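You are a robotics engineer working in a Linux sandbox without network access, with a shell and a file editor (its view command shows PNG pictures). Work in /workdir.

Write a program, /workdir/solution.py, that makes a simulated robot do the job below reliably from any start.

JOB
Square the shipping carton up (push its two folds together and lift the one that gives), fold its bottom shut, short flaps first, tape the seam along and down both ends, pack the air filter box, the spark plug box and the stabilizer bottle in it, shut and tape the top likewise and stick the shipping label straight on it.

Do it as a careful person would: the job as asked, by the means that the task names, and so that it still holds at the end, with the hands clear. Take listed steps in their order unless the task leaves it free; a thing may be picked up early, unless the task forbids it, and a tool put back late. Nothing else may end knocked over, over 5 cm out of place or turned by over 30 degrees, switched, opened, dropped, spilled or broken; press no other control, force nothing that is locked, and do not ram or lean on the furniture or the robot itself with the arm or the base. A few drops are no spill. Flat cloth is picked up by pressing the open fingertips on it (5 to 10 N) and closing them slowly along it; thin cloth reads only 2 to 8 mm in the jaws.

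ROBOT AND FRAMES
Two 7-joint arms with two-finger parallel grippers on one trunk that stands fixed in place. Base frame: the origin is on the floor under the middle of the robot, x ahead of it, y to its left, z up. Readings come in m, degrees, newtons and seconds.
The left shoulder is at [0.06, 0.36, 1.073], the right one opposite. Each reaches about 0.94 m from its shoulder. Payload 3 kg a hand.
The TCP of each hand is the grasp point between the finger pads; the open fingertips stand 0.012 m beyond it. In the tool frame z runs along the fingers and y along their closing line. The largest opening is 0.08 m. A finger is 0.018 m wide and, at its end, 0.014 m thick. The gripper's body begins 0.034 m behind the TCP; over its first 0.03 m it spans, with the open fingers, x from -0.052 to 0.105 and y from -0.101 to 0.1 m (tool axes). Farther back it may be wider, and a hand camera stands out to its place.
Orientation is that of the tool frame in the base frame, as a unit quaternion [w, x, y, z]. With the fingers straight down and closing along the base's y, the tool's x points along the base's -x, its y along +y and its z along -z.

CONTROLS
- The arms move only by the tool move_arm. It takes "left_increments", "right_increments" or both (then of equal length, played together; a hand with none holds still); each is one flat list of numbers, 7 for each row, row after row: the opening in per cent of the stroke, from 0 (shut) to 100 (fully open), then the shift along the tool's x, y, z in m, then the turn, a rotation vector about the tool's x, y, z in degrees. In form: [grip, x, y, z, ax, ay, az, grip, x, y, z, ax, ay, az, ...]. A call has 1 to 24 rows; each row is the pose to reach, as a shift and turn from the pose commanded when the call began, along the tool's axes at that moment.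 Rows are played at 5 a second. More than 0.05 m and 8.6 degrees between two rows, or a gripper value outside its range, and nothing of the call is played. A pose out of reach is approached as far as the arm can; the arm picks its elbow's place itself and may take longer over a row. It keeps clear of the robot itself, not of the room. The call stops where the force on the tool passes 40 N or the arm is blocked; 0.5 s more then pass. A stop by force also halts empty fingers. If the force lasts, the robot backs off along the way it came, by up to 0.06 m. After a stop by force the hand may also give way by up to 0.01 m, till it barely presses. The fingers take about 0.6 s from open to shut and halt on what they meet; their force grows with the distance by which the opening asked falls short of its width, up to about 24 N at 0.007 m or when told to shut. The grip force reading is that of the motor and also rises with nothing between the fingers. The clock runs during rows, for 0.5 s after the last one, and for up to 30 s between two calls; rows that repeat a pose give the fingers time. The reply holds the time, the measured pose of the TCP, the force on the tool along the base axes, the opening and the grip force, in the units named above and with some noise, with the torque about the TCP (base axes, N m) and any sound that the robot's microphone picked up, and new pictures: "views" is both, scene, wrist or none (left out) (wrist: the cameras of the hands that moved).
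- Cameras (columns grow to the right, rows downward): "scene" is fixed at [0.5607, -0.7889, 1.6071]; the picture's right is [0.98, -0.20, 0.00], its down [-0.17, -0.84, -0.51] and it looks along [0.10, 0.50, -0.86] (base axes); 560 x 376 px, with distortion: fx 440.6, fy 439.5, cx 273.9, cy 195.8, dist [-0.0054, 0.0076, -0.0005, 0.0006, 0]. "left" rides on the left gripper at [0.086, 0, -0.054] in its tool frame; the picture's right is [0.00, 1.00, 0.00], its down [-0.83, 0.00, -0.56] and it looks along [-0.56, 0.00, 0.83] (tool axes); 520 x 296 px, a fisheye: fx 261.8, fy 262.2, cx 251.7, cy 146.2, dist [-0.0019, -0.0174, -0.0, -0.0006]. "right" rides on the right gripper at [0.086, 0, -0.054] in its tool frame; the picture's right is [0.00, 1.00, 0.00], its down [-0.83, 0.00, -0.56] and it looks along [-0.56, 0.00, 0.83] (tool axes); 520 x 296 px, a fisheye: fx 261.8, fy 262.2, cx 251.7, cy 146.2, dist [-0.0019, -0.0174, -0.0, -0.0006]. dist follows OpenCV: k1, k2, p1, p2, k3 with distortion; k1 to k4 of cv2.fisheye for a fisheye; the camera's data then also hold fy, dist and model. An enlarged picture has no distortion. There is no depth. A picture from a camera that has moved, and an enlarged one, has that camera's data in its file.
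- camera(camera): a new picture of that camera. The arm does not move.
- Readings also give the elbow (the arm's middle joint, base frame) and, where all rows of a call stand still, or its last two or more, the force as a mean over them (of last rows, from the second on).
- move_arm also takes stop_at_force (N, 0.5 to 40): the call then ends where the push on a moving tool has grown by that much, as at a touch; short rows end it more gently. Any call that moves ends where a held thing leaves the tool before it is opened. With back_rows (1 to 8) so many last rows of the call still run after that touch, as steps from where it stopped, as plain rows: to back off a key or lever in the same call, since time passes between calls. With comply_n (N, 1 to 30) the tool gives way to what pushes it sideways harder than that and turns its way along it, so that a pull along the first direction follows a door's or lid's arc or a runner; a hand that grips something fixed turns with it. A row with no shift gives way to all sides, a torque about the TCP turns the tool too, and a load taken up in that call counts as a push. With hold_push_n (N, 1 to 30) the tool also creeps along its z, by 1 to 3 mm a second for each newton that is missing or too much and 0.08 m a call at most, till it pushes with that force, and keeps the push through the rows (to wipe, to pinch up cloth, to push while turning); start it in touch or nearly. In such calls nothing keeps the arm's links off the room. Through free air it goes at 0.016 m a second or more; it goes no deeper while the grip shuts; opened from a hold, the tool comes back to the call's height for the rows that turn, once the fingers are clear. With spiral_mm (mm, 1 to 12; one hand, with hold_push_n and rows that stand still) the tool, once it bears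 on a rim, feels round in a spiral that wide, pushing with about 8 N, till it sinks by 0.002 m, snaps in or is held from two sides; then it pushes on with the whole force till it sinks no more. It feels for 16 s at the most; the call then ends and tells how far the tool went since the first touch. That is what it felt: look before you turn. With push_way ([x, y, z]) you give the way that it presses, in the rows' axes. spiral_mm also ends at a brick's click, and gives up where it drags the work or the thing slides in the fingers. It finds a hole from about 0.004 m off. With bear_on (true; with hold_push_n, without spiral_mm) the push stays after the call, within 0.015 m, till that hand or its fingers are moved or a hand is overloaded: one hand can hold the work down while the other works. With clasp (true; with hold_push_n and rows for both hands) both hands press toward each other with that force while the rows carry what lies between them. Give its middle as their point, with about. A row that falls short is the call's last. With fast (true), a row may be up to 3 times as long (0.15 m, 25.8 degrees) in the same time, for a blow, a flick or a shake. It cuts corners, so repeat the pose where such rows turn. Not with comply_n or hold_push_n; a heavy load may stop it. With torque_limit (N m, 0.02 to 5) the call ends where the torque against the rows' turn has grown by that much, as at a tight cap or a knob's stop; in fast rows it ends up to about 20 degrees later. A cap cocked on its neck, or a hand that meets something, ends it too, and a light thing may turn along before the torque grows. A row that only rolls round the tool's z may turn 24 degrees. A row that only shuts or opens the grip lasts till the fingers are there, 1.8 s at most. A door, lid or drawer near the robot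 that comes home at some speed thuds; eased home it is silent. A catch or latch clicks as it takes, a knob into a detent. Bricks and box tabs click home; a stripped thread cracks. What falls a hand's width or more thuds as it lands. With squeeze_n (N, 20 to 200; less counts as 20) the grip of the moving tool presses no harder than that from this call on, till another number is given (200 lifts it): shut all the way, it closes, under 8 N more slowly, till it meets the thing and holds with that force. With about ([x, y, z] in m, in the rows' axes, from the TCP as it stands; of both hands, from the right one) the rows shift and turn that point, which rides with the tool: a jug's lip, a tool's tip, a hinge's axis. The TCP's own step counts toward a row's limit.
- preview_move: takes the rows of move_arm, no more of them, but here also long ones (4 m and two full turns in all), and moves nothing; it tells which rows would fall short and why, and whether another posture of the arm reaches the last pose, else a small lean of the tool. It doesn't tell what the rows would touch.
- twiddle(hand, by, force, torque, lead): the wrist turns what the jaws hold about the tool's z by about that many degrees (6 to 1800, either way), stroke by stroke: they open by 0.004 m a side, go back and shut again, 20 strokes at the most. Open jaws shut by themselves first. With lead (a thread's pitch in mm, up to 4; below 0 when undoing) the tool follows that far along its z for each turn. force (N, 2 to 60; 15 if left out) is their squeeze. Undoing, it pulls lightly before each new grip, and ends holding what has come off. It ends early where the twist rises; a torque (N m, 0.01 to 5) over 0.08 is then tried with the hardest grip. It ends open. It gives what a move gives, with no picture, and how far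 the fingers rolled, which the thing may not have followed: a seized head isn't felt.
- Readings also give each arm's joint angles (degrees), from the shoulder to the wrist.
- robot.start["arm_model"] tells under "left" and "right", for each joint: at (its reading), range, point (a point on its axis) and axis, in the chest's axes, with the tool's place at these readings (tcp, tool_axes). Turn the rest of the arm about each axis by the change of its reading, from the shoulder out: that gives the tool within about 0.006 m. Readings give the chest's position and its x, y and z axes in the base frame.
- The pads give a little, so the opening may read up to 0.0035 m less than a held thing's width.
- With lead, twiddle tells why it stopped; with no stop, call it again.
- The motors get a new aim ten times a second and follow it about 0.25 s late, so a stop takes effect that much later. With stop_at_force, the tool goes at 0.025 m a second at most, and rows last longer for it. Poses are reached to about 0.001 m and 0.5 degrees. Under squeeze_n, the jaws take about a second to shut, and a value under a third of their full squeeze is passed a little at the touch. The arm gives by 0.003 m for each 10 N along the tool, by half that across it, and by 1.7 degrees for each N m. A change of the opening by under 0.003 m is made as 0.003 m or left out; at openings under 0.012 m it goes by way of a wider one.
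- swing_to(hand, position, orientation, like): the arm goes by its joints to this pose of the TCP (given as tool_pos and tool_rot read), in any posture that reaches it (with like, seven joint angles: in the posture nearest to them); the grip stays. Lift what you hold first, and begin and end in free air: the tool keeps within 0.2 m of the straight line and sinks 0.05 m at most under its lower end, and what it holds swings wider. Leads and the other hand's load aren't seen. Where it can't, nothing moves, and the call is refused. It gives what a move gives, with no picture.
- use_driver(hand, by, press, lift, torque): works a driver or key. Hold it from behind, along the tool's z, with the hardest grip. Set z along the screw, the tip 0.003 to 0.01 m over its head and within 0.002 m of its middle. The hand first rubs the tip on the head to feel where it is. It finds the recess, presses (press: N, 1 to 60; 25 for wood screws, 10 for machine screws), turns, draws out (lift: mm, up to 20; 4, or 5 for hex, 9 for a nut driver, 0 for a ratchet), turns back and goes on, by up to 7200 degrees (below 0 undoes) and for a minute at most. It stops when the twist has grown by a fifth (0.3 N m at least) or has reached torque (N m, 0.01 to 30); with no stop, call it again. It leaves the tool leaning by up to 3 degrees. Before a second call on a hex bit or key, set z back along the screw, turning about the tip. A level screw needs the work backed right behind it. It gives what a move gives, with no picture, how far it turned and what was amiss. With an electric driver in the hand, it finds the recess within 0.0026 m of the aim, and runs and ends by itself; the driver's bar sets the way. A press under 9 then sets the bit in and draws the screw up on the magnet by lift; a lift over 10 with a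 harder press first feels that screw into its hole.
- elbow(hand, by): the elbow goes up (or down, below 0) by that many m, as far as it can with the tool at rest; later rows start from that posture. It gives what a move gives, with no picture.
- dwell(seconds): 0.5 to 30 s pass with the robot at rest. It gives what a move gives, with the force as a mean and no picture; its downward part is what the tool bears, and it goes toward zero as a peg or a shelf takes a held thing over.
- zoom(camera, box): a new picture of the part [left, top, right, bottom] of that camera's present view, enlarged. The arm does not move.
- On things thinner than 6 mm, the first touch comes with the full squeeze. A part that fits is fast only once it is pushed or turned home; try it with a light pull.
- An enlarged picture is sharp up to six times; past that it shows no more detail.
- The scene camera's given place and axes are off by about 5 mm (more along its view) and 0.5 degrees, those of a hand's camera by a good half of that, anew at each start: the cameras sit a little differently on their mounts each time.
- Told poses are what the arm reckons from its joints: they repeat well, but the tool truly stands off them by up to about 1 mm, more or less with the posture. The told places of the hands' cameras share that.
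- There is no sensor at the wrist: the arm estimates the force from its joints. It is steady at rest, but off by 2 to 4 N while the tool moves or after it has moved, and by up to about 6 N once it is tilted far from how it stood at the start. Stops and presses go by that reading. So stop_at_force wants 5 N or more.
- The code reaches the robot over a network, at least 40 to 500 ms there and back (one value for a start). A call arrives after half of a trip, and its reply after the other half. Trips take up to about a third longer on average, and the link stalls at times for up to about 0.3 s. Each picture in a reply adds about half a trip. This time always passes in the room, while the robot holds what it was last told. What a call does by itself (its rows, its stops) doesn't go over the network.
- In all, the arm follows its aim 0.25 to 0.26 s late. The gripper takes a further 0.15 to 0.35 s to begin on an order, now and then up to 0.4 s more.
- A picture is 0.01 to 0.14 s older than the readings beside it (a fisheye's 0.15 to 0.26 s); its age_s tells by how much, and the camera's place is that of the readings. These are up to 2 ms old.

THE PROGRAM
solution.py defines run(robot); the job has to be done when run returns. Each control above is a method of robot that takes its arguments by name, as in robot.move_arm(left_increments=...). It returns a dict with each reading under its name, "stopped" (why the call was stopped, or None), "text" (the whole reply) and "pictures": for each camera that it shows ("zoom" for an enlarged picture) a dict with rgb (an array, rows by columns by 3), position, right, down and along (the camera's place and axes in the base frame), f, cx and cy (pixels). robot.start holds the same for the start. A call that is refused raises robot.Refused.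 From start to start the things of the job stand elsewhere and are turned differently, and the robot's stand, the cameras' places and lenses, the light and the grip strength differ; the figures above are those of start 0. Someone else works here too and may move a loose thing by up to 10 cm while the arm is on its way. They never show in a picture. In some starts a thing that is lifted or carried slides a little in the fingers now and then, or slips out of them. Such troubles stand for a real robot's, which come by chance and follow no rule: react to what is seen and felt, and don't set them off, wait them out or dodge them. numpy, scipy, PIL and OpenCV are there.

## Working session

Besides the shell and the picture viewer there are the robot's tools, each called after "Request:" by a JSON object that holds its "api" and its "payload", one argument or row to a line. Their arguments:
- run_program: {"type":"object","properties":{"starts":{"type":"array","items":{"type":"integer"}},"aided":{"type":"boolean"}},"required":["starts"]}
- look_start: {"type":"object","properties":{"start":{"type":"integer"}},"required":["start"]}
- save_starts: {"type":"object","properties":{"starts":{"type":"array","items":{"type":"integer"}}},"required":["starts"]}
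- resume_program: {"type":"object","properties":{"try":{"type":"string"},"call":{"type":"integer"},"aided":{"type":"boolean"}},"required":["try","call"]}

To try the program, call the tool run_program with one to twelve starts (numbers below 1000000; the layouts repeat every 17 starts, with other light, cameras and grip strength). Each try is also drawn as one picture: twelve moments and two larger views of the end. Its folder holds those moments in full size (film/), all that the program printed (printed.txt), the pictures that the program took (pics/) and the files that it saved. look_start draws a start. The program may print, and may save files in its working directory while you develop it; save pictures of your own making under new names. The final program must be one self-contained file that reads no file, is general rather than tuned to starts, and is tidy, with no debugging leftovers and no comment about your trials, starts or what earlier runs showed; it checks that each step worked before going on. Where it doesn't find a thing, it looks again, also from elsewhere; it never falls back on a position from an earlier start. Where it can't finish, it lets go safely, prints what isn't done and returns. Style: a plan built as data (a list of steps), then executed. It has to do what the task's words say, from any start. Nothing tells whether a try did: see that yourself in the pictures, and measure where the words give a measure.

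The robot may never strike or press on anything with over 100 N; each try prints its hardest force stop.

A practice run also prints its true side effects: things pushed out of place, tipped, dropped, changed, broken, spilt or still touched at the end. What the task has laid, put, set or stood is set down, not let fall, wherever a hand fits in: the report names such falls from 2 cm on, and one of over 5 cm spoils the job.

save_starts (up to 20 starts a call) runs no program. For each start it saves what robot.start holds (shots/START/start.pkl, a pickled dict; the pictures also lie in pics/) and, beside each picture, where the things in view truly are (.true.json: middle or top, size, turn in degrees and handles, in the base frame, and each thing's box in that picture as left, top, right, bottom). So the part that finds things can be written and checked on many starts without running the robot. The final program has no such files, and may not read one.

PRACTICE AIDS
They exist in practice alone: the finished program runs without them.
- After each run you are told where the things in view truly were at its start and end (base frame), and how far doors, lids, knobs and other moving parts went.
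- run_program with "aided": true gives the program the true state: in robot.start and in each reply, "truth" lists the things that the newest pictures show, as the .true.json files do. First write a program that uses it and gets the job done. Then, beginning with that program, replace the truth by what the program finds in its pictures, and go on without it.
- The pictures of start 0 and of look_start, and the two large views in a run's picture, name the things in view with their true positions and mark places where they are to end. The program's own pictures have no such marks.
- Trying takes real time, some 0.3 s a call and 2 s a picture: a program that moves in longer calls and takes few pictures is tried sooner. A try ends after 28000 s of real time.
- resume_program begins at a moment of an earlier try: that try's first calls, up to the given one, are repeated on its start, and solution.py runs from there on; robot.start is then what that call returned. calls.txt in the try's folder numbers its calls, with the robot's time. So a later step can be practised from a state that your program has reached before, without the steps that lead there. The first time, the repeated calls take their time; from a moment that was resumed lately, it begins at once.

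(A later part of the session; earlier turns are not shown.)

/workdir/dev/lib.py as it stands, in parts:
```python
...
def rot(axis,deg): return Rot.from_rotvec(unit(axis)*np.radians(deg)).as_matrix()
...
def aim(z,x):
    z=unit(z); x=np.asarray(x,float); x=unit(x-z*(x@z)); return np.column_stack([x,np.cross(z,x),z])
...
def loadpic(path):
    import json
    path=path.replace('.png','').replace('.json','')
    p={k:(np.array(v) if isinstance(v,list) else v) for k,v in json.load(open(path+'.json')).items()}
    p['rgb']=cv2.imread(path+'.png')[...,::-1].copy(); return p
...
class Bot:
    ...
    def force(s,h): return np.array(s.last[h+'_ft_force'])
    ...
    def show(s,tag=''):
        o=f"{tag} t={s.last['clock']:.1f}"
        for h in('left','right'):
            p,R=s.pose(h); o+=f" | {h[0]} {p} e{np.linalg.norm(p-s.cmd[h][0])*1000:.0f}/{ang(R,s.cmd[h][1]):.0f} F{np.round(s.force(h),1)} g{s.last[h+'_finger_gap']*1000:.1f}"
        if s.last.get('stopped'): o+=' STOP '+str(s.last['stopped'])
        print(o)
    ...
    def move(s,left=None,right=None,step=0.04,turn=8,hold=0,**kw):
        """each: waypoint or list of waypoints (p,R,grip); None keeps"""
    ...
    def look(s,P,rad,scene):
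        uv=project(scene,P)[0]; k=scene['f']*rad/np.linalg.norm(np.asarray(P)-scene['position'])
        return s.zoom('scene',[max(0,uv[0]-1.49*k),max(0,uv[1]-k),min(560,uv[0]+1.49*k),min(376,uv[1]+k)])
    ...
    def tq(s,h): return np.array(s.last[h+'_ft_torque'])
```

```bash
cd /workdir && cat dev/kin.py dev/mont.py dev/ortho.py && ls runs && ls shots/0 && ls dev
```

```text
from lib import *
import pickle
def _rm(a,t):
    x,y,z=a; K=np.array([[0,-z,y],[z,0,-x],[-y,x,0]]); return np.eye(3)+np.sin(t)*K+(1-np.cos(t))*K@K
class Kin:
    def __init__(s,start,h):
        m=start['arm_model'][h]; s.h=h; s.q0=np.array(m['at']); s.lim=np.array(m['range']); o=np.array(start['chest position'])
        s.P=np.array(m['point'])+o; s.A=np.array([unit(a) for a in m['axis']]); s.t=np.array(m['tcp'])+o; s.R=np.array(m['tool_axes']).T
    def fk(s,q):
        R=np.eye(3); t=np.zeros(3); P=[];A=[]
        for p,a,d in zip(s.P,s.A,np.radians(q-s.q0)):
            P.append(R@p+t); A.append(R@a); M=_rm(a,d); t=R@(p-M@p)+t; R=R@M
        return R@s.t+t,R@s.R,np.array(P),np.array(A)
    def ik(s,p,R,q,n=60,w=0.15):
        q=np.array(q,float); mid=s.lim.mean(1); half=(s.lim[:,1]-s.lim[:,0])/2
        for i in range(n):
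            t,M,P,A=s.fk(q); e=np.r_[p-t,0.3*Rot.from_matrix(R@M.T).as_rotvec()]
            if np.linalg.norm(e)<2e-4 and i>3: break
            J=np.vstack([np.cross(A,t-P).T,0.3*A.T]); u=(q-mid)/half
            W=np.diag(1/(1+ (np.abs(u)>0.8)*((np.abs(u)-0.8)*25)**2))
            Ji=W@J.T@np.linalg.inv(J@W@J.T+1e-4*np.eye(6)); d=Ji@e+(np.eye(7)-Ji@J)@(-w*u**7)
            d*=min(1,0.25/(np.abs(d).max()+1e-9)); q=np.clip(q+np.degrees(d),s.lim[:,0]+1,s.lim[:,1]-1)
        t,M,_,_=s.fk(q); return q,np.linalg.norm(p-t),ang(R,M)
    def track(s,poses,q):
        out=[]; p0,R0,_,_=s.fk(np.array(q,float))
        for p,R in poses:
            p=np.array(p,float); n=int(max(np.linalg.norm(p-p0)/0.04,ang(R,R0)/10))+1; rv=Rot.from_matrix(R0.T@R).as_rotvec(); worst=0
            for k in range(1,n+1):
                q,ep,er=s.ik(p0+(p-p0)*k/n,R0@Rot.from_rotvec(rv*k/n).as_matrix(),q,20); worst=max(worst,ep+er*0.003)
            out.append((q.copy(),ep,er,worst)); p0,R0=p,R
        return out
    def margin(s,q): return np.minimum(q-s.lim[:,0],s.lim[:,1]-q).min()
def kins(n=16):
    st=pickle.load(open(f'/workdir/shots/{n}/start.pkl','rb')); return Kin(st,'left'),Kin(st,'right')
import sys,glob,cv2,numpy as np
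# mont.py run pattern [cols] [width] [from] [to]
run=glob.glob(f'/workdir/runs/{sys.argv[1]}*')[0]; pat=sys.argv[2] if len(sys.argv)>2 else ''
cols=int(sys.argv[3]) if len(sys.argv)>3 else 3; w=int(sys.argv[4]) if len(sys.argv)>4 else 560
fs=sorted(f for p in pat.split(',') for f in glob.glob(f'{run}/pics/*{p}*.png')) if pat!='film' else sorted(glob.glob(f'{run}/film/*.png'))
fs=fs[int(sys.argv[5]) if len(sys.argv)>5 else 0:int(sys.argv[6]) if len(sys.argv)>6 else None]
h=w*376//560; ims=[]
for f in fs:
    im=cv2.imread(f); k=min(w/im.shape[1],h/im.shape[0]); im=cv2.resize(im,None,fx=k,fy=k,interpolation=cv2.INTER_AREA if k<1 else cv2.INTER_CUBIC)[:h,:w]
    g=np.percentile(im,97); im=np.clip(im*min(2.0,max(1,215/max(g,1))),0,255).astype(np.uint8)
    o=np.zeros((h,w,3),np.uint8); o[:im.shape[0],:im.shape[1]]=im; cv2.putText(o,f.split('/')[-1][:-4],(3,14),0,0.45,(0,255,255),1); ims.append(o)
while len(ims)%cols: ims.append(np.zeros((h,w,3),np.uint8))
cv2.imwrite('/workdir/v/a.png',np.vstack([np.hstack(ims[i:i+cols]) for i in range(0,len(ims),cols)])); print(len(fs))
from lib import *
def ortho(pic,o,ex,ey,w,h,res):
    """image whose centre is o, columns along ex, rows along ey"""
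    u,v=np.meshgrid((np.arange(int(w/res))+.5)*res-w/2,(np.arange(int(h/res))+.5)*res-h/2)
    P=np.asarray(o)+u[...,None]*ex+v[...,None]*ey
    uv=project(pic,P.reshape(-1,3)).reshape(*u.shape,2).astype(np.float32)
    return cv2.remap(pic['rgb'],uv[...,0],uv[...,1],cv2.INTER_CUBIC)
def grid(im,w,h,res,step=0.02,o=(0,0)):
    im=im.copy()
    for k in range(-40,41):
        x=int((w/2+k*step)/res); y=int((h/2+k*step)/res)
        if 0<=x<im.shape[1]: im[::3,x]=(0,255,255); cv2.putText(im,f'{(o[0]+k*step)*1000:.0f}',(x+1,10),0,0.35,(0,255,255))
        if 0<=y<im.shape[0]: im[y,::3]=(0,255,255); cv2.putText(im,f'{(o[1]+k*step)*1000:.0f}',(1,y-1),0,0.35,(0,255,255))
    return im
def save(im,name='a'): cv2.imwrite(f'/workdir/v/{name}.png',np.ascontiguousarray(im[...,::-1]))
def bright(im): return np.clip(im*min(2.5,max(1,215/max(np.percentile(im,97),1))),0,255).astype(np.uint8)
002_start0
003_start16
004_start16
005_start16
006_start16
007_start16
008_start14
009_start14
010_start14
011_start14
012_start16
013_start16
014_start16
015_start16
pics
start.pkl
__pycache__
kin.py
lib.py
mont.py
ortho.py
```

View /workdir/start0/pics/000_scene.png

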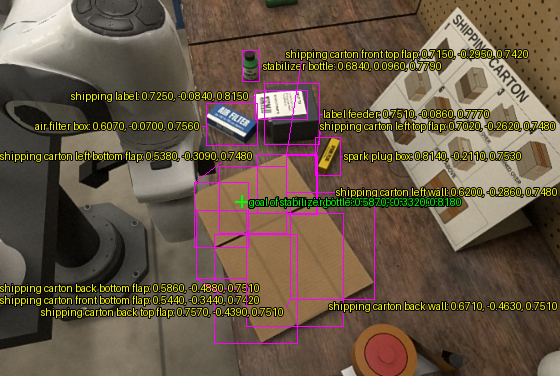

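```bash
cd /workdir && cat shots/0/pics/*scene*.true.json | head -c 7000; ls shots/0/pics; ls runs/011_start14; cat runs/011_start14/calls.txt | head -60
```

```text
{"time_s": 0.0, "things": [{"name": "shipping carton", "centre": [0.63, -0.319, 0.742], "size": [0.22, 0.101, 0.004], "yaw": -74.0, "tilt": 0, "foot_top_z": [0.74, 0.743]}, {"name": "air filter box", "centre": [0.607, -0.07, 0.756], "size": [0.115, 0.054, 0.032], "yaw": -45.0, "tilt": 0, "foot_top_z": [0.74, 0.772], "box": [206, 103, 257, 145]}, {"name": "shipping carton inside", "top": [0.587, -0.332, 0.818], "size": [0.208, 0.138], "yaw": -74.0}, {"name": "spark plug box", "centre": [0.814, -0.211, 0.753], "size": [0.09, 0.026, 0.026], "yaw": -126.0, "tilt": 0, "foot_top_z": [0.74, 0.766], "box": [315, 137, 340, 175]}, {"name": "stabilizer bottle", "centre": [0.684, 0.096, 0.779], "size": [0.042, 0.042, 0.079], "yaw": -14.0, "tilt": 0, "foot_top_z": [0.74, 0.819], "box": [242, 50, 259, 81]}, {"name": "shipping label", "centre": [0.725, -0.084, 0.815], "size": [0.076, 0.114, 0.0], "yaw": -94.0, "tilt": 0, "foot_top_z": [0.814, 0.816], "box": [255, 90, 307, 119]}, {"name": "shipping carton back bottom flap", "centre": [0.586, -0.488, 0.751], "handles": [[0.567, -0.531, 0.751]], "moves": "turns", "axis": [0.28, -0.96, 0.0], "pivot": [0.623, -0.477, 0.751], "now": 0.0, "shut_open": [90.0, 0.0], "box": [214, 234, 297, 343]}, {"name": "shipping carton front bottom flap", "centre": [0.544, -0.344, 0.742], "handles": [[0.506, -0.318, 0.742]], "moves": "turns", "axis": [-0.28, 0.96, 0.0], "pivot": [0.581, -0.333, 0.742], "now": 0.0, "shut_open": [90.0, 0.0], "box": [196, 210, 246, 278]}, {"name": "shipping carton left bottom flap", "centre": [0.538, -0.309, 0.748], "handles": [[0.516, -0.34, 0.749]], "moves": "turns",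 "axis": [0.28, -0.96, 0.03], "pivot": [0.575, -0.299, 0.748], "now": 0.0, "shut_open": [90.0, 0.0], "box": [194, 182, 248, 247]}, {"name": "label feeder", "centre": [0.751, -0.086, 0.777], "size": [0.12, 0.118, 0.075], "yaw": -94.0, "tilt": 0, "foot_top_z": [0.74, 0.815], "box": [264, 83, 319, 144]}, {"name": "shipping carton back wall", "centre": [0.671, -0.463, 0.751], "moves": "turns", "axis": [-0.96, -0.28, 0.0], "pivot": [0.702, -0.569, 0.749], "now": 178.0, "shut_open": [90.0, 0.0], "box": [246, 213, 343, 326]}, {"name": "shipping carton left wall", "centre": [0.62, -0.286, 0.748], "moves": "turns", "axis": [-0.96, -0.28, 0.0], "pivot": [0.641, -0.358, 0.749], "now": 2.0, "shut_open": [90.0, 0.0], "box": [219, 166, 286, 233]}, {"name": "shipping carton back top flap", "centre": [0.757, -0.439, 0.751], "handles": [[0.785, -0.43, 0.751]], "moves": "turns", "axis": [-0.28, 0.96, 0.0], "pivot": [0.72, -0.449, 0.751], "now": 0.0, "shut_open": [90.0, 0.0], "box": [290, 201, 374, 299]}, {"name": "shipping carton front top flap", "centre": [0.715, -0.295, 0.742], "handles": [[0.744, -0.286, 0.742]], "moves": "turns", "axis": [0.28, -0.96, 0.0], "pivot": [0.678, -0.305, 0.742], "now": 0.0, "shut_open": [90.0, 0.0], "box": [286, 155, 317, 214]}, {"name": "shipping carton left top flap", "centre": [0.702, -0.262, 0.748], "handles": [[0.73, -0.254, 0.748]], "moves": "turns", "axis": [-0.28, 0.96, -0.03], "pivot": [0.665, -0.273, 0.748], "now": 0.0, "shut_open": [90.0, 0.0], "box": [257, 154, 316, 213]}]}000_left.json
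000_left.png
000_left.true.json
000_right.json
000_right.png
000_right.true.json
000_scene.json
000_scene.png
000_scene.true.json
calls.txt
film
film.png
pics
printed.txt
solution.py
1 0.1 s camera
2 3.0 s move_arm
3 5.6 s move_arm
4 7.2 s move_arm
5 8.6 s move_arm
6 9.9 s move_arm
7 11.3 s move_arm
8 12.7 s move_arm
9 14.1 s move_arm
10 15.3 s move_arm
11 16.4 s move_arm
12 17.9 s move_arm
13 19.6 s move_arm
14 21.4 s move_arm
15 24.8 s move_arm
16 28.5 s move_arm
17 33.1 s move_arm
```

```bash
cd /workdir && cat runs/009_start14/solution.py; echo; echo -----; cat runs/011_start14/solution.py; echo ----; cat runs/011_start14/printed.txt; echo; cat runs/013_start16/solution.py; ls v pics
```

```text
import sys,time; sys.path.insert(0,'/workdir/dev')
from lib import *
def run(robot):
    b=Bot(robot); b.cam('right'); c=b.truth['shipping carton']
    a=rot(Z,c['yaw'])@X; n=np.cross(Z,a); C=np.array(c['centre']); C[2]=0.74; A=C-0.11*a; F=C+0.26*a
    RR=lambda l: rot(n,-l*np.sign(np.cross(n,-Z)@a))@aim(-Z,-a)
    RL=lambda l: rot(n,l*np.sign(np.cross(n,-Z)@a))@aim(-Z,a)
    E=np.array([0.009,0,0.0123])
    def at(p,R): return (p-R@E,R,60)
    L=RL(8); R=RR(12)
    b.move(left=at(A-0.01*a+0.15*Z,L),right=at(F+0.01*a+0.15*Z,R))
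    hl,hr=0.0030,0.0088
    b.move(left=at(A-0.006*a+hl*Z,L),right=at(F+0.006*a+hr*Z,R),step=0.02,hold=2); b.show()
    for k in range(0,6):
        b.move(left=at(A+0.003*k*a+hl*Z,L),right=at(F-0.003*k*a+hr*Z,R),step=0.002,hold=2,views='scene' if k%2 else 'none'); b.show(k); print(b.angles())
    for z in(0.003,0.006,0.01,0.02,0.03):
        b.move(right=at(F-0.003*k*a+(hr+z)*Z,R),step=0.003,hold=2,views='scene'); b.rep(z)

-----
import sys,time; sys.path.insert(0,'/workdir/dev')
from lib import *
def run(robot):
    b=Bot(robot)
    a=rot(Z,-93)@X; n=np.cross(Z,a); C=np.array([0.665,-0.193,0.74]); A=C-0.11*a; F=C+0.26*a; B=C+0.11*a
    RR=lambda l: rot(n,-l*np.sign(np.cross(n,-Z)@a))@aim(-Z,-a)
    RL=lambda l: rot(n,l*np.sign(np.cross(n,-Z)@a))@aim(-Z,a)
    E=np.array([0.009,0,0.0123])
    def at(p,R): return (p-R@E,R,60)
    L=RL(8); R=RR(12); hl,hr=0.0030,0.0088
    b.cmd={'left':at(A+0.015*a+hl*Z,L)[:2],'right':at(F-0.015*a+(hr+0.03)*Z,R)[:2]}
    def cfg(t,l,h,s,back=0):
        r=np.radians(t); w=a*np.cos(r)+Z*np.sin(r); o=-a*np.sin(r)+Z*np.cos(r); k=(h-0.0035)/np.sin(r)
        pl=A+s*a+0.0035*Z+k*w+0.0033*o+0.003*a
        pr=B+s*a+0.0035*Z+0.15*w-0.002*a+(0.002*a-0.006*Z if t>50 else 0)+back*a
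        return at(pl,RL(l)),at(pr,R)
    seq=[(20,10,0.004,0),(26,15,0.0055,0),(32,22,0.0075,0.005),(40,30,0.010,0.01),(48,38,0.013,0.02),(56,45,0.016,0.03),(64,52,0.024,0.04),(72,58,0.032,0.05),(80,64,0.04,0.05),(90,70,0.045,0.05)]
    W=[cfg(*s) for s in seq]
    b.move(left=[w[0] for w in W[:5]],right=[w[1] for w in W[:5]],step=0.008,hold=2,views='scene'); b.rep(48)
    b.move(left=[w[0] for w in W[5:]],right=[w[1] for w in W[5:]],step=0.008,hold=2,views='scene'); b.rep(90)
    b.move(right=cfg(*seq[-1],back=0.12)[1],step=0.008,hold=5,views='scene'); b.rep('free')
----
48 t=24.8 | l [ 0.6717 -0.094   0.7591] e4/0 F[0.1 6.6 0.4] g48.0 | r [ 0.6533 -0.4359  0.868 ] e5/0 F[ 1.  -4.2  3.8] g48.0
    bbf=0 btf=0 bw=127 fbf=0 lbf=0 ltf=0 lw=53 rbf=-0 bw [0.657, -0.315, 0.866]
90 t=28.5 | l [ 0.6698 -0.1166  0.7819] e2/0 F[1.2 4.1 1.9] g48.0 | r [ 0.6575 -0.3653  0.9042] e7/0 F[ 0.8 -2.  11.3] g47.9
    bbf=0 btf=0 bw=90 fbf=0 lbf=0 ltf=0 lw=90 rbf=-0 rtf=-0 rw=90 [0.662, -0.245, 0.742] -93.0 0 bw [0.662, -0.244, 0.895]
free t=33.1 | l [ 0.6695 -0.1177  0.781 ] e1/0 F[0.5 1.3 1.4] g48.0 | r [ 0.6502 -0.4835  0.8976] e1/0 F[1.8 0.9 0.3] g48.0
    bbf=0 btf=0 bw=144 fbf=0 lbf=0 ltf=0 lw=36 rbf=-0 bw [0.656, -0.35, 0.834]

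import sys,time; sys.path.insert(0,'/workdir/dev')
from lib import *
def run(robot):
    b=Bot(robot); sc=robot.start['pictures']['scene']
    u=rot(Z,10)@X; v=np.cross(Z,u); G=np.array([0.739,-0.651,0.769])-0.041*u-0.0155*v; R=aim(-Z,-u)
    b.move(right=[(G+0.12*Z,R,60),(G+0.03*Z,R)],hold=1)
    b.move(right=(G,R),step=0.015,hold=3,views='wrist'); b.show(); print(b.tq('right'))
    b.move(right=(G,R,0),hold=5,views='wrist'); b.show(); print(b.last['right_grasp_force'])
    b.move(right=(G+0.15*Z,R),step=0.015,hold=4,views='wrist'); b.show(); print(b.tq('right'),b.fresh.get('red tape gun'))
    z=rot(Z,45)@X; t=np.cross(Z,z); R2=aim(z,Z); P=np.array([0.72,-0.42,1.0])
    b.move(right=[([0.66,-0.55,1.02],aim(-Z,-rot(Z,-30)@X)),(P,R2)],turn=6,step=0.03,hold=3,views='both'); b.show(); print(b.q('right'),b.tq('right'),b.fresh.get('red tape gun'))
    b.look(P-0.15*Z,0.08,sc)
pics:

v:
a.png
b.png
m0.png
m1.png
```

View /workdir/runs/011_start14/film.png

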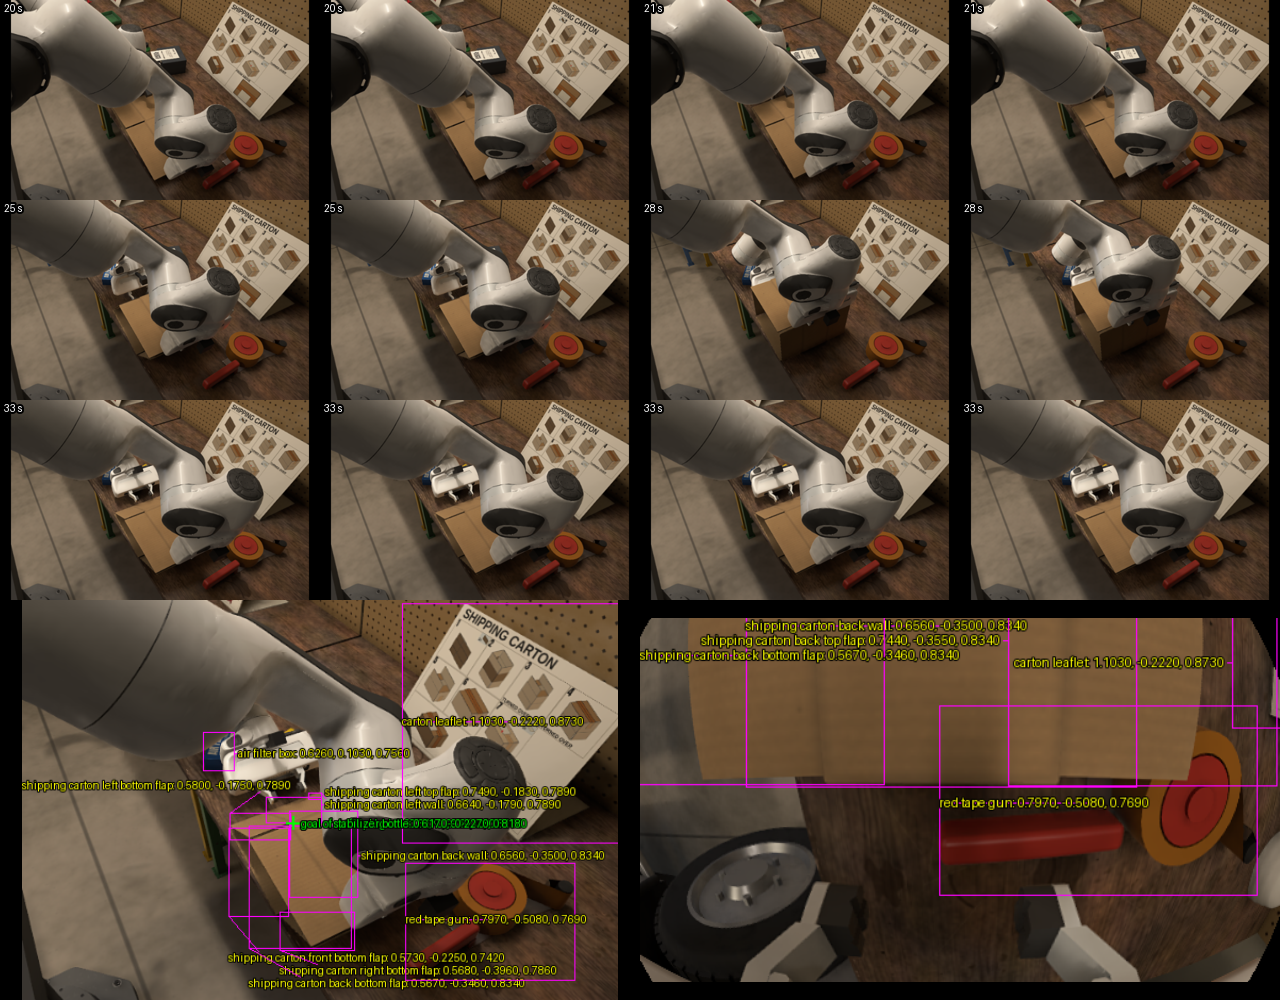

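```bash
cd /workdir && for r in runs/00[2-7]* runs/012*; do echo $r; ls $r/pics | grep png | tr '\n' ' '; echo; done; python3 - <<'E'
import sys; sys.path.insert(0,'dev')
import json,glob
for n in range(17):
    T={}
    for f in glob.glob(f'shots/{n}/pics/*.true.json'):
        for t in json.load(open(f))['things']: T[t['name']]=t
    def s(k): 
        t=T.get(k); return f"{k.split()[-2][:3] if ' ' in k else k}({t['centre'][0]:.2f},{t['centre'][1]:.2f},{t.get('yaw',0):.0f})" if t else '-'
    print(n,*[s(k) for k in['shipping carton','red tape gun','air filter box','spark plug box','stabilizer bottle','label feeder','carton leaflet']], json.load(open(f'shots/{n}/pics/000_scene.json'))['position'])
E
```

```text
runs/002_start0
000_left.png 000_right.png 000_scene.png 001_zoom.png 002_zoom.png 003_zoom.png 004_zoom.png 005_zoom.png 006_zoom.png 007_zoom.png 008_zoom.png 
runs/003_start16
000_left.png 000_right.png 000_scene.png 001_right.png 002_zoom.png 003_right.png 005_zoom.png 006_right.png 007_zoom.png 008_right.png 009_zoom.png 010_right.png 012_zoom.png 016_zoom.png 018_zoom.png 
runs/004_start16
000_left.png 000_right.png 000_scene.png 002_left.png 002_right.png 004_scene.png 005_scene.png 006_scene.png 007_scene.png 008_scene.png 
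runs/005_start16
002_left.png 002_right.png 005_right.png 006_right.png 007_right.png 009_right.png 010_right.png 011_right.png 013_right.png 014_right.png 014_scene.png 
runs/006_start16
000_left.png 000_right.png 000_scene.png 004_left.png 004_right.png 005_right.png 006_right.png 007_right.png 009_right.png 010_right.png 011_right.png 012_right.png 
runs/007_start16
004_left.png 004_right.png 005_scene.png 006_scene.png 007_scene.png 008_scene.png 009_scene.png 010_scene.png 
runs/012_start16
000_left.png 000_right.png 000_scene.png 002_right.png 003_zoom.png 006_right.png 007_zoom.png 
0 shi(0.63,-0.32,-74) - fil(0.61,-0.07,-45) plu(0.81,-0.21,-126) sta(0.68,0.10,-14) lab(0.75,-0.09,-94) - [0.5607, -0.7889, 1.6071]
1 shi(0.69,-0.22,-74) - fil(0.65,0.08,89) plu(0.76,0.01,80) sta(0.73,0.12,100) lab(0.89,0.07,-92) - [0.5977, -0.8431, 1.4872]
2 shi(0.74,-0.22,-87) - fil(0.67,0.22,-23) plu(0.74,-0.01,-103) sta(0.62,-0.06,-74) lab(0.86,0.07,-73) - [0.5075, -0.6529, 1.6104]
3 shi(0.76,-0.18,-90) - fil(0.67,0.10,-101) plu(0.77,0.06,130) sta(0.78,0.20,17) - - [0.5185, 0.539, 1.4886]
4 shi(0.71,-0.36,-77) - fil(0.70,-0.14,172) plu(0.71,0.06,16) sta(0.63,-0.03,-91) - - [0.4409, -0.8766, 1.5409]
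5 shi(0.76,-0.25,-94) - fil(0.60,0.07,82) plu(0.60,-0.16,-117) sta(0.75,0.15,19) lab(0.77,0.02,-66) - [0.5318, -0.6869, 1.5792]
6 shi(0.75,-0.18,-98) - fil(0.64,0.19,140) plu(0.74,0.07,-42) sta(0.75,0.23,20) - - [0.2148, 0.6456, 1.7218]
7 shi(0.76,-0.31,-94) - fil(0.68,-0.05,-168) plu(0.72,-0.13,-174) sta(0.66,0.09,89) lab(0.90,-0.01,-94) - [0.5621, -0.9881, 1.4037]
8 shi(0.68,-0.18,-83) - fil(0.78,0.14,147) plu(0.69,0.02,-120) sta(0.90,0.20,-169) - - [0.631, -0.7012, 1.5552]
9 shi(0.69,-0.32,-73) - fil(0.69,-0.07,94) plu(0.92,-0.17,-134) sta(0.68,0.04,-7) - - [0.4385, -1.2261, 1.6913]
10 shi(0.71,-0.28,-90) - fil(0.81,0.11,30) plu(0.74,-0.02,-20) sta(0.67,0.10,-91) - - [0.3992, -1.11, 1.7139]
11 shi(0.77,-0.27,-90) - fil(0.62,-0.01,-98) plu(0.73,0.01,105) sta(0.73,0.10,-145) lab(0.88,0.12,-62) - [0.3382, -0.6636, 1.5167]
12 shi(0.66,-0.22,-93) - fil(0.63,0.02,40) plu(0.74,0.01,86) sta(0.81,0.18,-146) lab(0.86,0.04,-90) - [0.5046, -0.8708, 1.9346]
13 - - fil(0.64,0.09,139) plu(0.74,0.15,82) sta(0.60,0.20,166) - - [0.2298, -0.6804, 1.4305]
14 shi(0.67,-0.19,-93) - fil(0.63,0.10,55) plu(0.75,0.05,20) sta(0.83,0.15,73) - - [0.3566, -0.7322, 1.4401]
15 shi(0.68,-0.28,-83) - fil(0.66,-0.08,178) plu(0.76,0.09,1) sta(0.62,-0.01,87) lab(0.82,-0.08,-84) - [-0.0501, -0.9434, 1.5425]
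16 shi(0.71,-0.23,-90) - fil(0.63,0.08,-9) plu(0.63,-0.03,-31) sta(0.76,0.16,-172) lab(0.88,0.03,-90) - [0.6101, -0.9054, 1.3804]
```

```bash
cd /workdir && python3 dev/mont.py 002 zoom 3 560
```

```text
8
```

View /workdir/v/a.png

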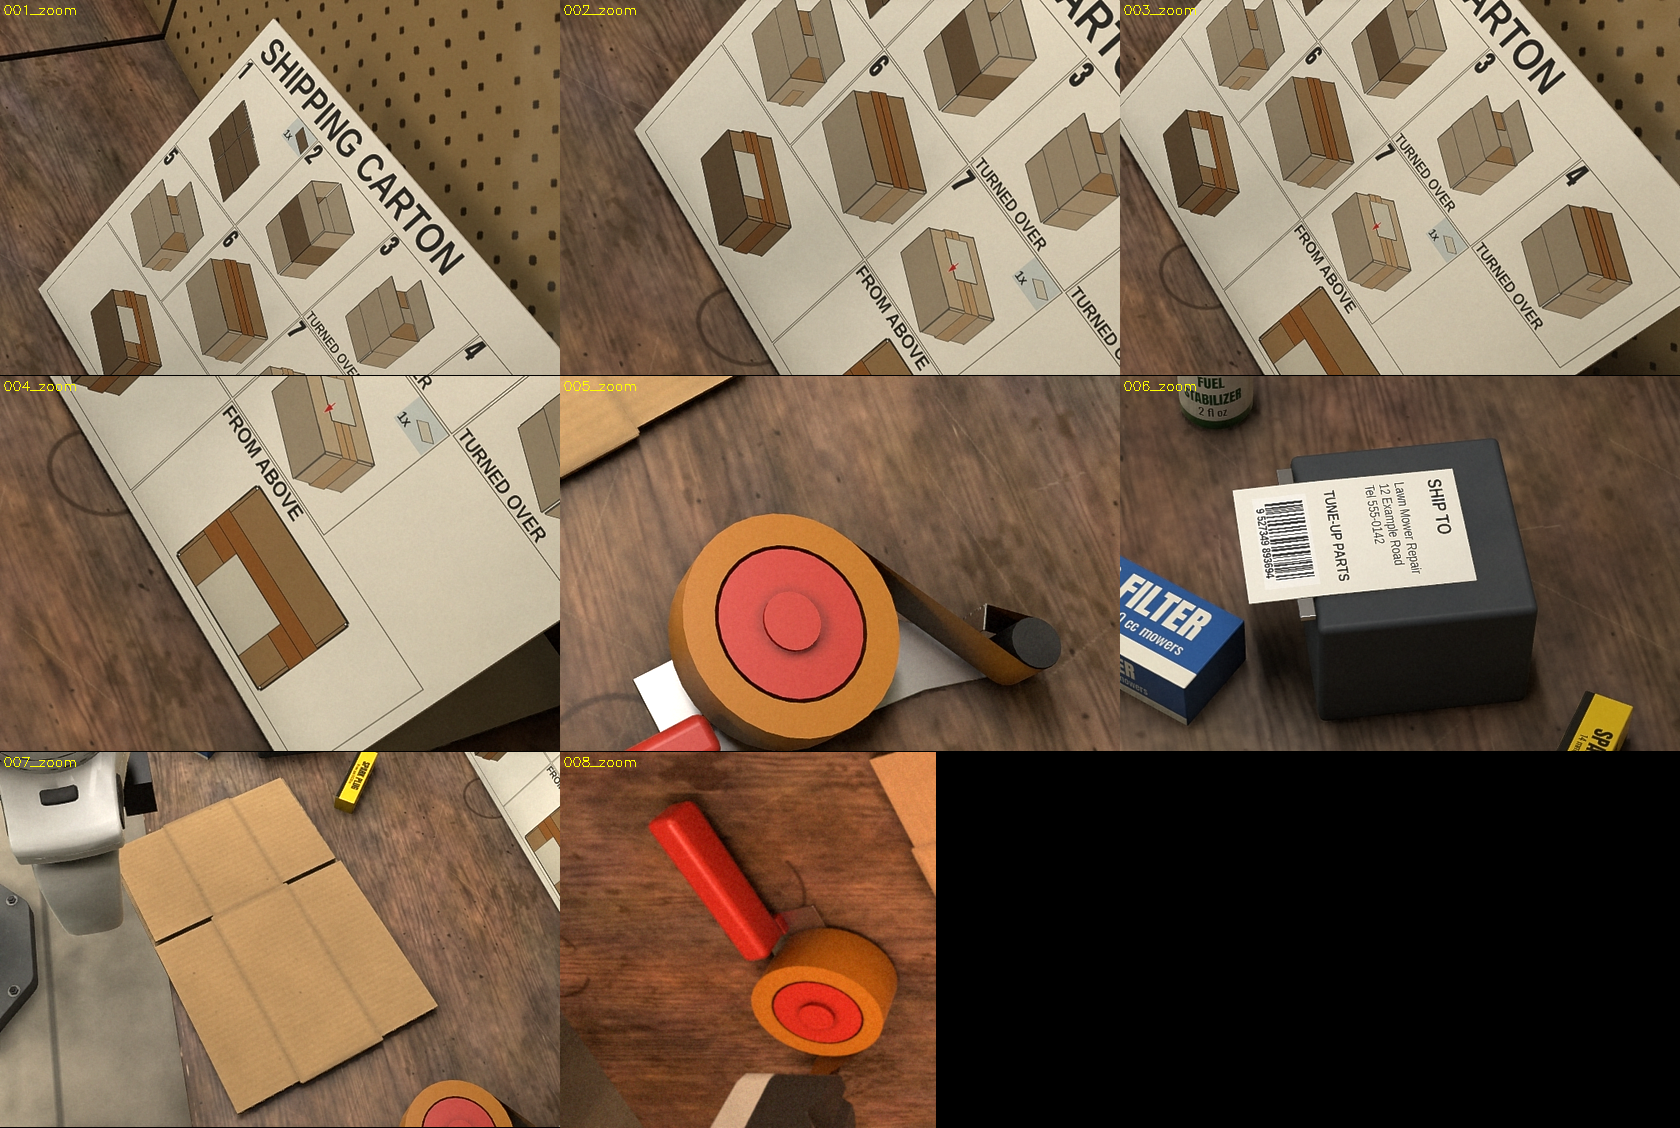

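```bash
cd /workdir && cat runs/014_start16/solution.py; echo; cat runs/014_start16/printed.txt; cat runs/015_start16/printed.txt; python3 dev/mont.py 012 zoom,right 3 560; cp v/a.png v/b.png; python3 dev/mont.py 003 zoom 4 420
```

```text
import sys,time; sys.path.insert(0,'/workdir/dev')
from lib import *
def run(robot):
    b=Bot(robot); b.grip['right']=0; sc=loadpic('/workdir/runs/013_start16/pics/000_scene')
    z=rot(Z,45)@X; t=np.cross(Z,z); O=np.array([0.80,-0.44,0.753])
    def gun(s,h,be):
        u=-Z*np.cos(np.radians(be))+t*np.sin(np.radians(be)); R=aim(z,-u); return (O+s*t+(h+0.0123)*Z-R@np.array([-0.184,-0.0375,0]),R,0)
    RL=aim([0.35,-0.25,-1],[-1,0.5,0])
    b.move(left=[([0.60,-0.1,0.9],RL,0),([0.62,-0.17,0.775],RL)],right=[gun(0,0.04,0),gun(0,0.015,0)],step=0.03,hold=2)
    b.move(left=([0.62,-0.17,0.757],RL),step=0.005,hold=2); b.show()
    def rep(tag):
        b.show(tag); print('    tq',b.tq('right'),'Ft',round(b.force('right')@t,1),b.last['text'].split('sound')[1:])
    rep('pre')
    for h in(0.003,0,-0.003):
        b.move(right=gun(0,h,0),step=0.004,hold=2); rep(h)
    for s in(0.03,0.06,0.09):
        b.move(right=gun(s,-0.003,0),step=0.005,hold=2,views='wrist' if s>0.08 else 'none'); rep(s)
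    b.look(O+0.05*t,0.08,sc); b.lookat('left',O+0.05*t,0.1)
    b.move(right=gun(0.11,0.03,0),step=0.005,hold=2); rep('lift');b.look(O+0.05*t,0.08,sc); b.lookat('left',O+0.05*t,0.1)
    for be in(20,35,50):
        b.move(right=gun(0.11,0.04,be),step=0.01,turn=3,hold=2); rep(be); b.look(O+0.05*t,0.08,sc)

 t=26.2 | l [ 0.6206 -0.1707  0.7631] e6/0 F[-0.8  1.7  9.8] g0.0 | r [ 0.8267 -0.4662  0.9638] e1/0 F[-3.  -0.9  2.2] g22.1
pre t=26.2 | l [ 0.6206 -0.1707  0.7631] e6/0 F[-0.8  1.7  9.8] g0.0 | r [ 0.8267 -0.4662  0.9638] e1/0 F[-3.  -0.9  2.2] g22.1
    tq [-0.44  0.56 -0.11] Ft 1.5 []
0.003 t=27.9 | l [ 0.6206 -0.1708  0.7631] e6/0 F[-0.4  1.6  9.8] g0.0 | r [ 0.826  -0.4663  0.9523] e1/0 F[-2.4  1.1  3. ] g22.1
    tq [-0.59  0.5  -0.22] Ft 2.5 []
0 t=29.2 | l [ 0.6207 -0.1708  0.7631] e6/0 F[-0.3  1.4  9.8] g0.0 | r [ 0.8267 -0.4662  0.949 ] e0/0 F[-1.4  0.   3.5] g22.1
    tq [-0.74  0.61 -0.03] Ft 1.0 []
-0.003 t=30.4 | l [ 0.6207 -0.1709  0.7631] e6/0 F[0.  1.1 9.7] g0.0 | r [ 0.8266 -0.4662  0.9468] e1/0 F[-0.2  1.3  5.2] g22.1
    tq [-0.62  0.66 -0.05] Ft 1.1 []
0.03 t=32.7 | l [ 0.6207 -0.1709  0.7632] e6/0 F[0.1 1.1 9.4] g0.0 | r [ 0.8053 -0.4449  0.9467] e1/0 F[-0.7 -2.1  8.7] g22.1
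    tq [-0.47  0.58 -0.04] Ft -1.0 []
0.06 t=35.0 | l [ 0.6207 -0.1709  0.7632] e6/0 F[0.3 0.8 9.5] g0.0 | r [ 0.7836 -0.4243  0.9468] e1/1 F[-1.5  0.4 10.1] g22.1
    tq [-0.47  0.63 -0.26] Ft 1.3 []
0.09 t=37.4 | l [ 0.6207 -0.1709  0.7631] e6/0 F[0.1 1.  9.7] g0.0 | r [ 0.7624 -0.4028  0.947 ] e1/1 F[-2.9 -0.3  5.6] g22.1
    tq [-0.19  0.61 -0.36] Ft 1.8 []
lift t=41.0 | l [ 0.6207 -0.1709  0.7632] e6/0 F[ 1.6 -1.   9. ] g0.0 | r [ 0.7489 -0.3887  0.9795] e0/0 F[-2.3  0.4  3.3] g22.1
    tq [-0.54  0.63 -0.44] Ft 1.9 []
20 t=44.3 | l [ 0.6207 -0.1709  0.7632] e6/0 F[ 1.3 -0.9  9.4] g0.0 | r [ 0.7914 -0.4314  0.9652] e0/0 F[-0.5  0.   2.3] g22.1
    tq [-0.64  0.62 -0.1 ] Ft 0.4 []
35 t=46.7 | l [ 0.6207 -0.1709  0.7632] e6/0 F[ 1.5 -0.9  9.2] g0.0 | r [ 0.8186 -0.4584  0.9337] e1/0 F[-3.2  1.   2.5] g22.1
    tq [-0.66  0.51 -0.39] Ft 3.0 []
50 t=49.1 | l [ 0.6207 -0.1709  0.7632] e6/0 F[ 1.3 -0.7  9.3] g0.0 | r [ 0.8384 -0.479   0.8939] e1/0 F[-0.9  0.1  3.1] g22.1
    tq [-0.73  0.6  -0.18] Ft 0.7 []
pre t=21.5 | l [0.655  0.2396 1.0565] e0/0 F[ 2.3 -0.1  0. ] g80.1 | r [ 0.7663 -0.4666  0.9589] e0/0 F[-1.8  0.9  3.2] g22.1
    tq [-0.64  0.73 -0.31] Ft 1.9 []
press t=24.6 | l [0.6546 0.2398 1.0568] e0/0 F[ 2.2 -0.1  0.1] g80.1 | r [ 0.7671 -0.4672  0.9434] e6/1 F[-0.7 -1.4 16.5] g22.1
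    tq [-0.39  0.87 -0.07] Ft -0.5 []
roll t=28.1 | l [0.6546 0.2398 1.0568] e0/0 F[ 2.2 -0.2  0.3] g80.1 | r [ 0.7256 -0.4246  0.9451] e8/1 F[-0.9 -1.4 18.2] g22.1
    tq [-0.23  0.37 -0.21] Ft -0.4 []
lift t=31.4 | l [0.6549 0.2396 1.0566] e0/0 F[ 3.1 -1.7  0.8] g80.1 | r [ 0.717  -0.4168  0.989 ] e0/0 F[-2.4  1.5  2.8] g22.1
    tq [-0.54  0.67 -0.46] Ft 2.8 []
pre t=34.6 | l [0.6549 0.2399 1.0566] e0/0 F[ 0.5 -0.1  0.8] g80.1 | r [ 0.7469 -0.2067  0.9562] e0/0 F[-1.5  2.   2.1] g22.1
    tq [-0.71  0.24 -0.24] Ft 1.8 []
press t=37.6 | l [0.6545 0.2399 1.0568] e0/0 F[0.5 0.  0.7] g80.1 | r [ 0.7479 -0.2056  0.9448] e11/1 F[-0.9  0.7 22.8] g22.1
    tq [-1.13  0.68 -0.3 ] Ft 1.0 []
roll t=41.1 | l [0.6545 0.24   1.0568] e1/0 F[ 0.4 -0.1  0.7] g80.1 | r [ 0.6894 -0.1949  0.9443] e10/0 F[-1.   2.  24.1] g22.1
    tq [-0.73  0.68 -0.44] Ft 1.3 []
lift t=44.5 | l [0.6549 0.2398 1.0566] e0/0 F[-0.5 -0.4  0.6] g80.1 | r [ 0.6778 -0.1947  0.9866] e0/0 F[-0.1  1.   1.8] g22.1
    tq [-0.72  0.37 -0.12] Ft 0.3 []
5
7
```

View /workdir/v/b.png

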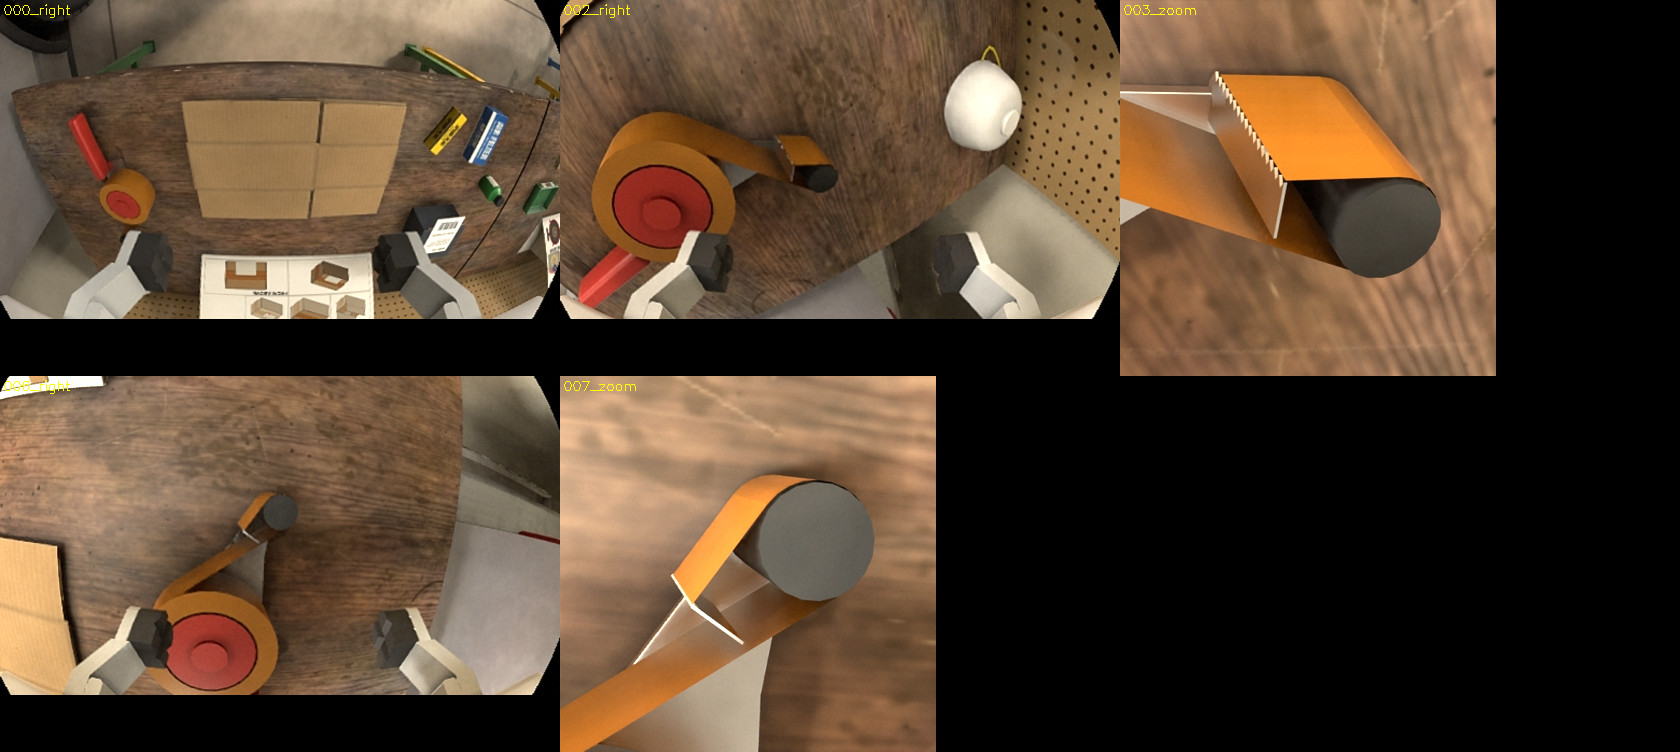

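```bash
cd /workdir && cat > solution.py <<'E'
import sys,time; sys.path.insert(0,'/workdir/dev')
from lib import *
def run(robot):
    b=Bot(robot); b.grip['right']=0; sc=loadpic('/workdir/runs/013_start16/pics/000_scene')
    z=rot(Z,60)@X; t=np.cross(Z,z); O=np.array([0.76,-0.43,0.752])
    def gun(s,h,be):
        u=-Z*np.cos(np.radians(be))+t*np.sin(np.radians(be)); R=aim(z,-u); return (O+s*t+(h+0.0123)*Z-R@np.array([-0.184,-0.0375,0]),R,0)
    def rep(tag):
        b.show(tag); print('    tq',b.tq('right'),'Ft',round(b.force('right')@t,1),[l for l in b.last['text'].split('\n') if ':' not in l or 'sound' in l])
    RL=aim([0.35,-0.25,-1],[-1,0.5,0])
    b.move(left=[([0.60,-0.05,0.9],RL,0),([0.62,-0.14,0.775],RL)],step=0.03,hold=2)
    b.move(left=([0.62,-0.14,0.755],RL),step=0.005,hold=2); b.show()
    for be,d in((-30,1),(-55,1),(30,1),(0,-1)):
        s0=0 if d>0 else 0.06
        b.move(right=[gun(s0,0.04,be),gun(s0,0.01,be)],step=0.03,hold=2); rep(('pre',be))
        b.move(right=gun(s0,-0.008,be),step=0.004,hold=4); rep('press')
        b.move(right=gun(s0+0.06*d,-0.008,be),step=0.005,hold=2); rep('roll')
        b.move(right=gun(s0+0.08*d,0.05,be),step=0.008,hold=2); rep('lift');b.look(O+0.03*t,0.1,sc)
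E
```

```text
(no output)
```

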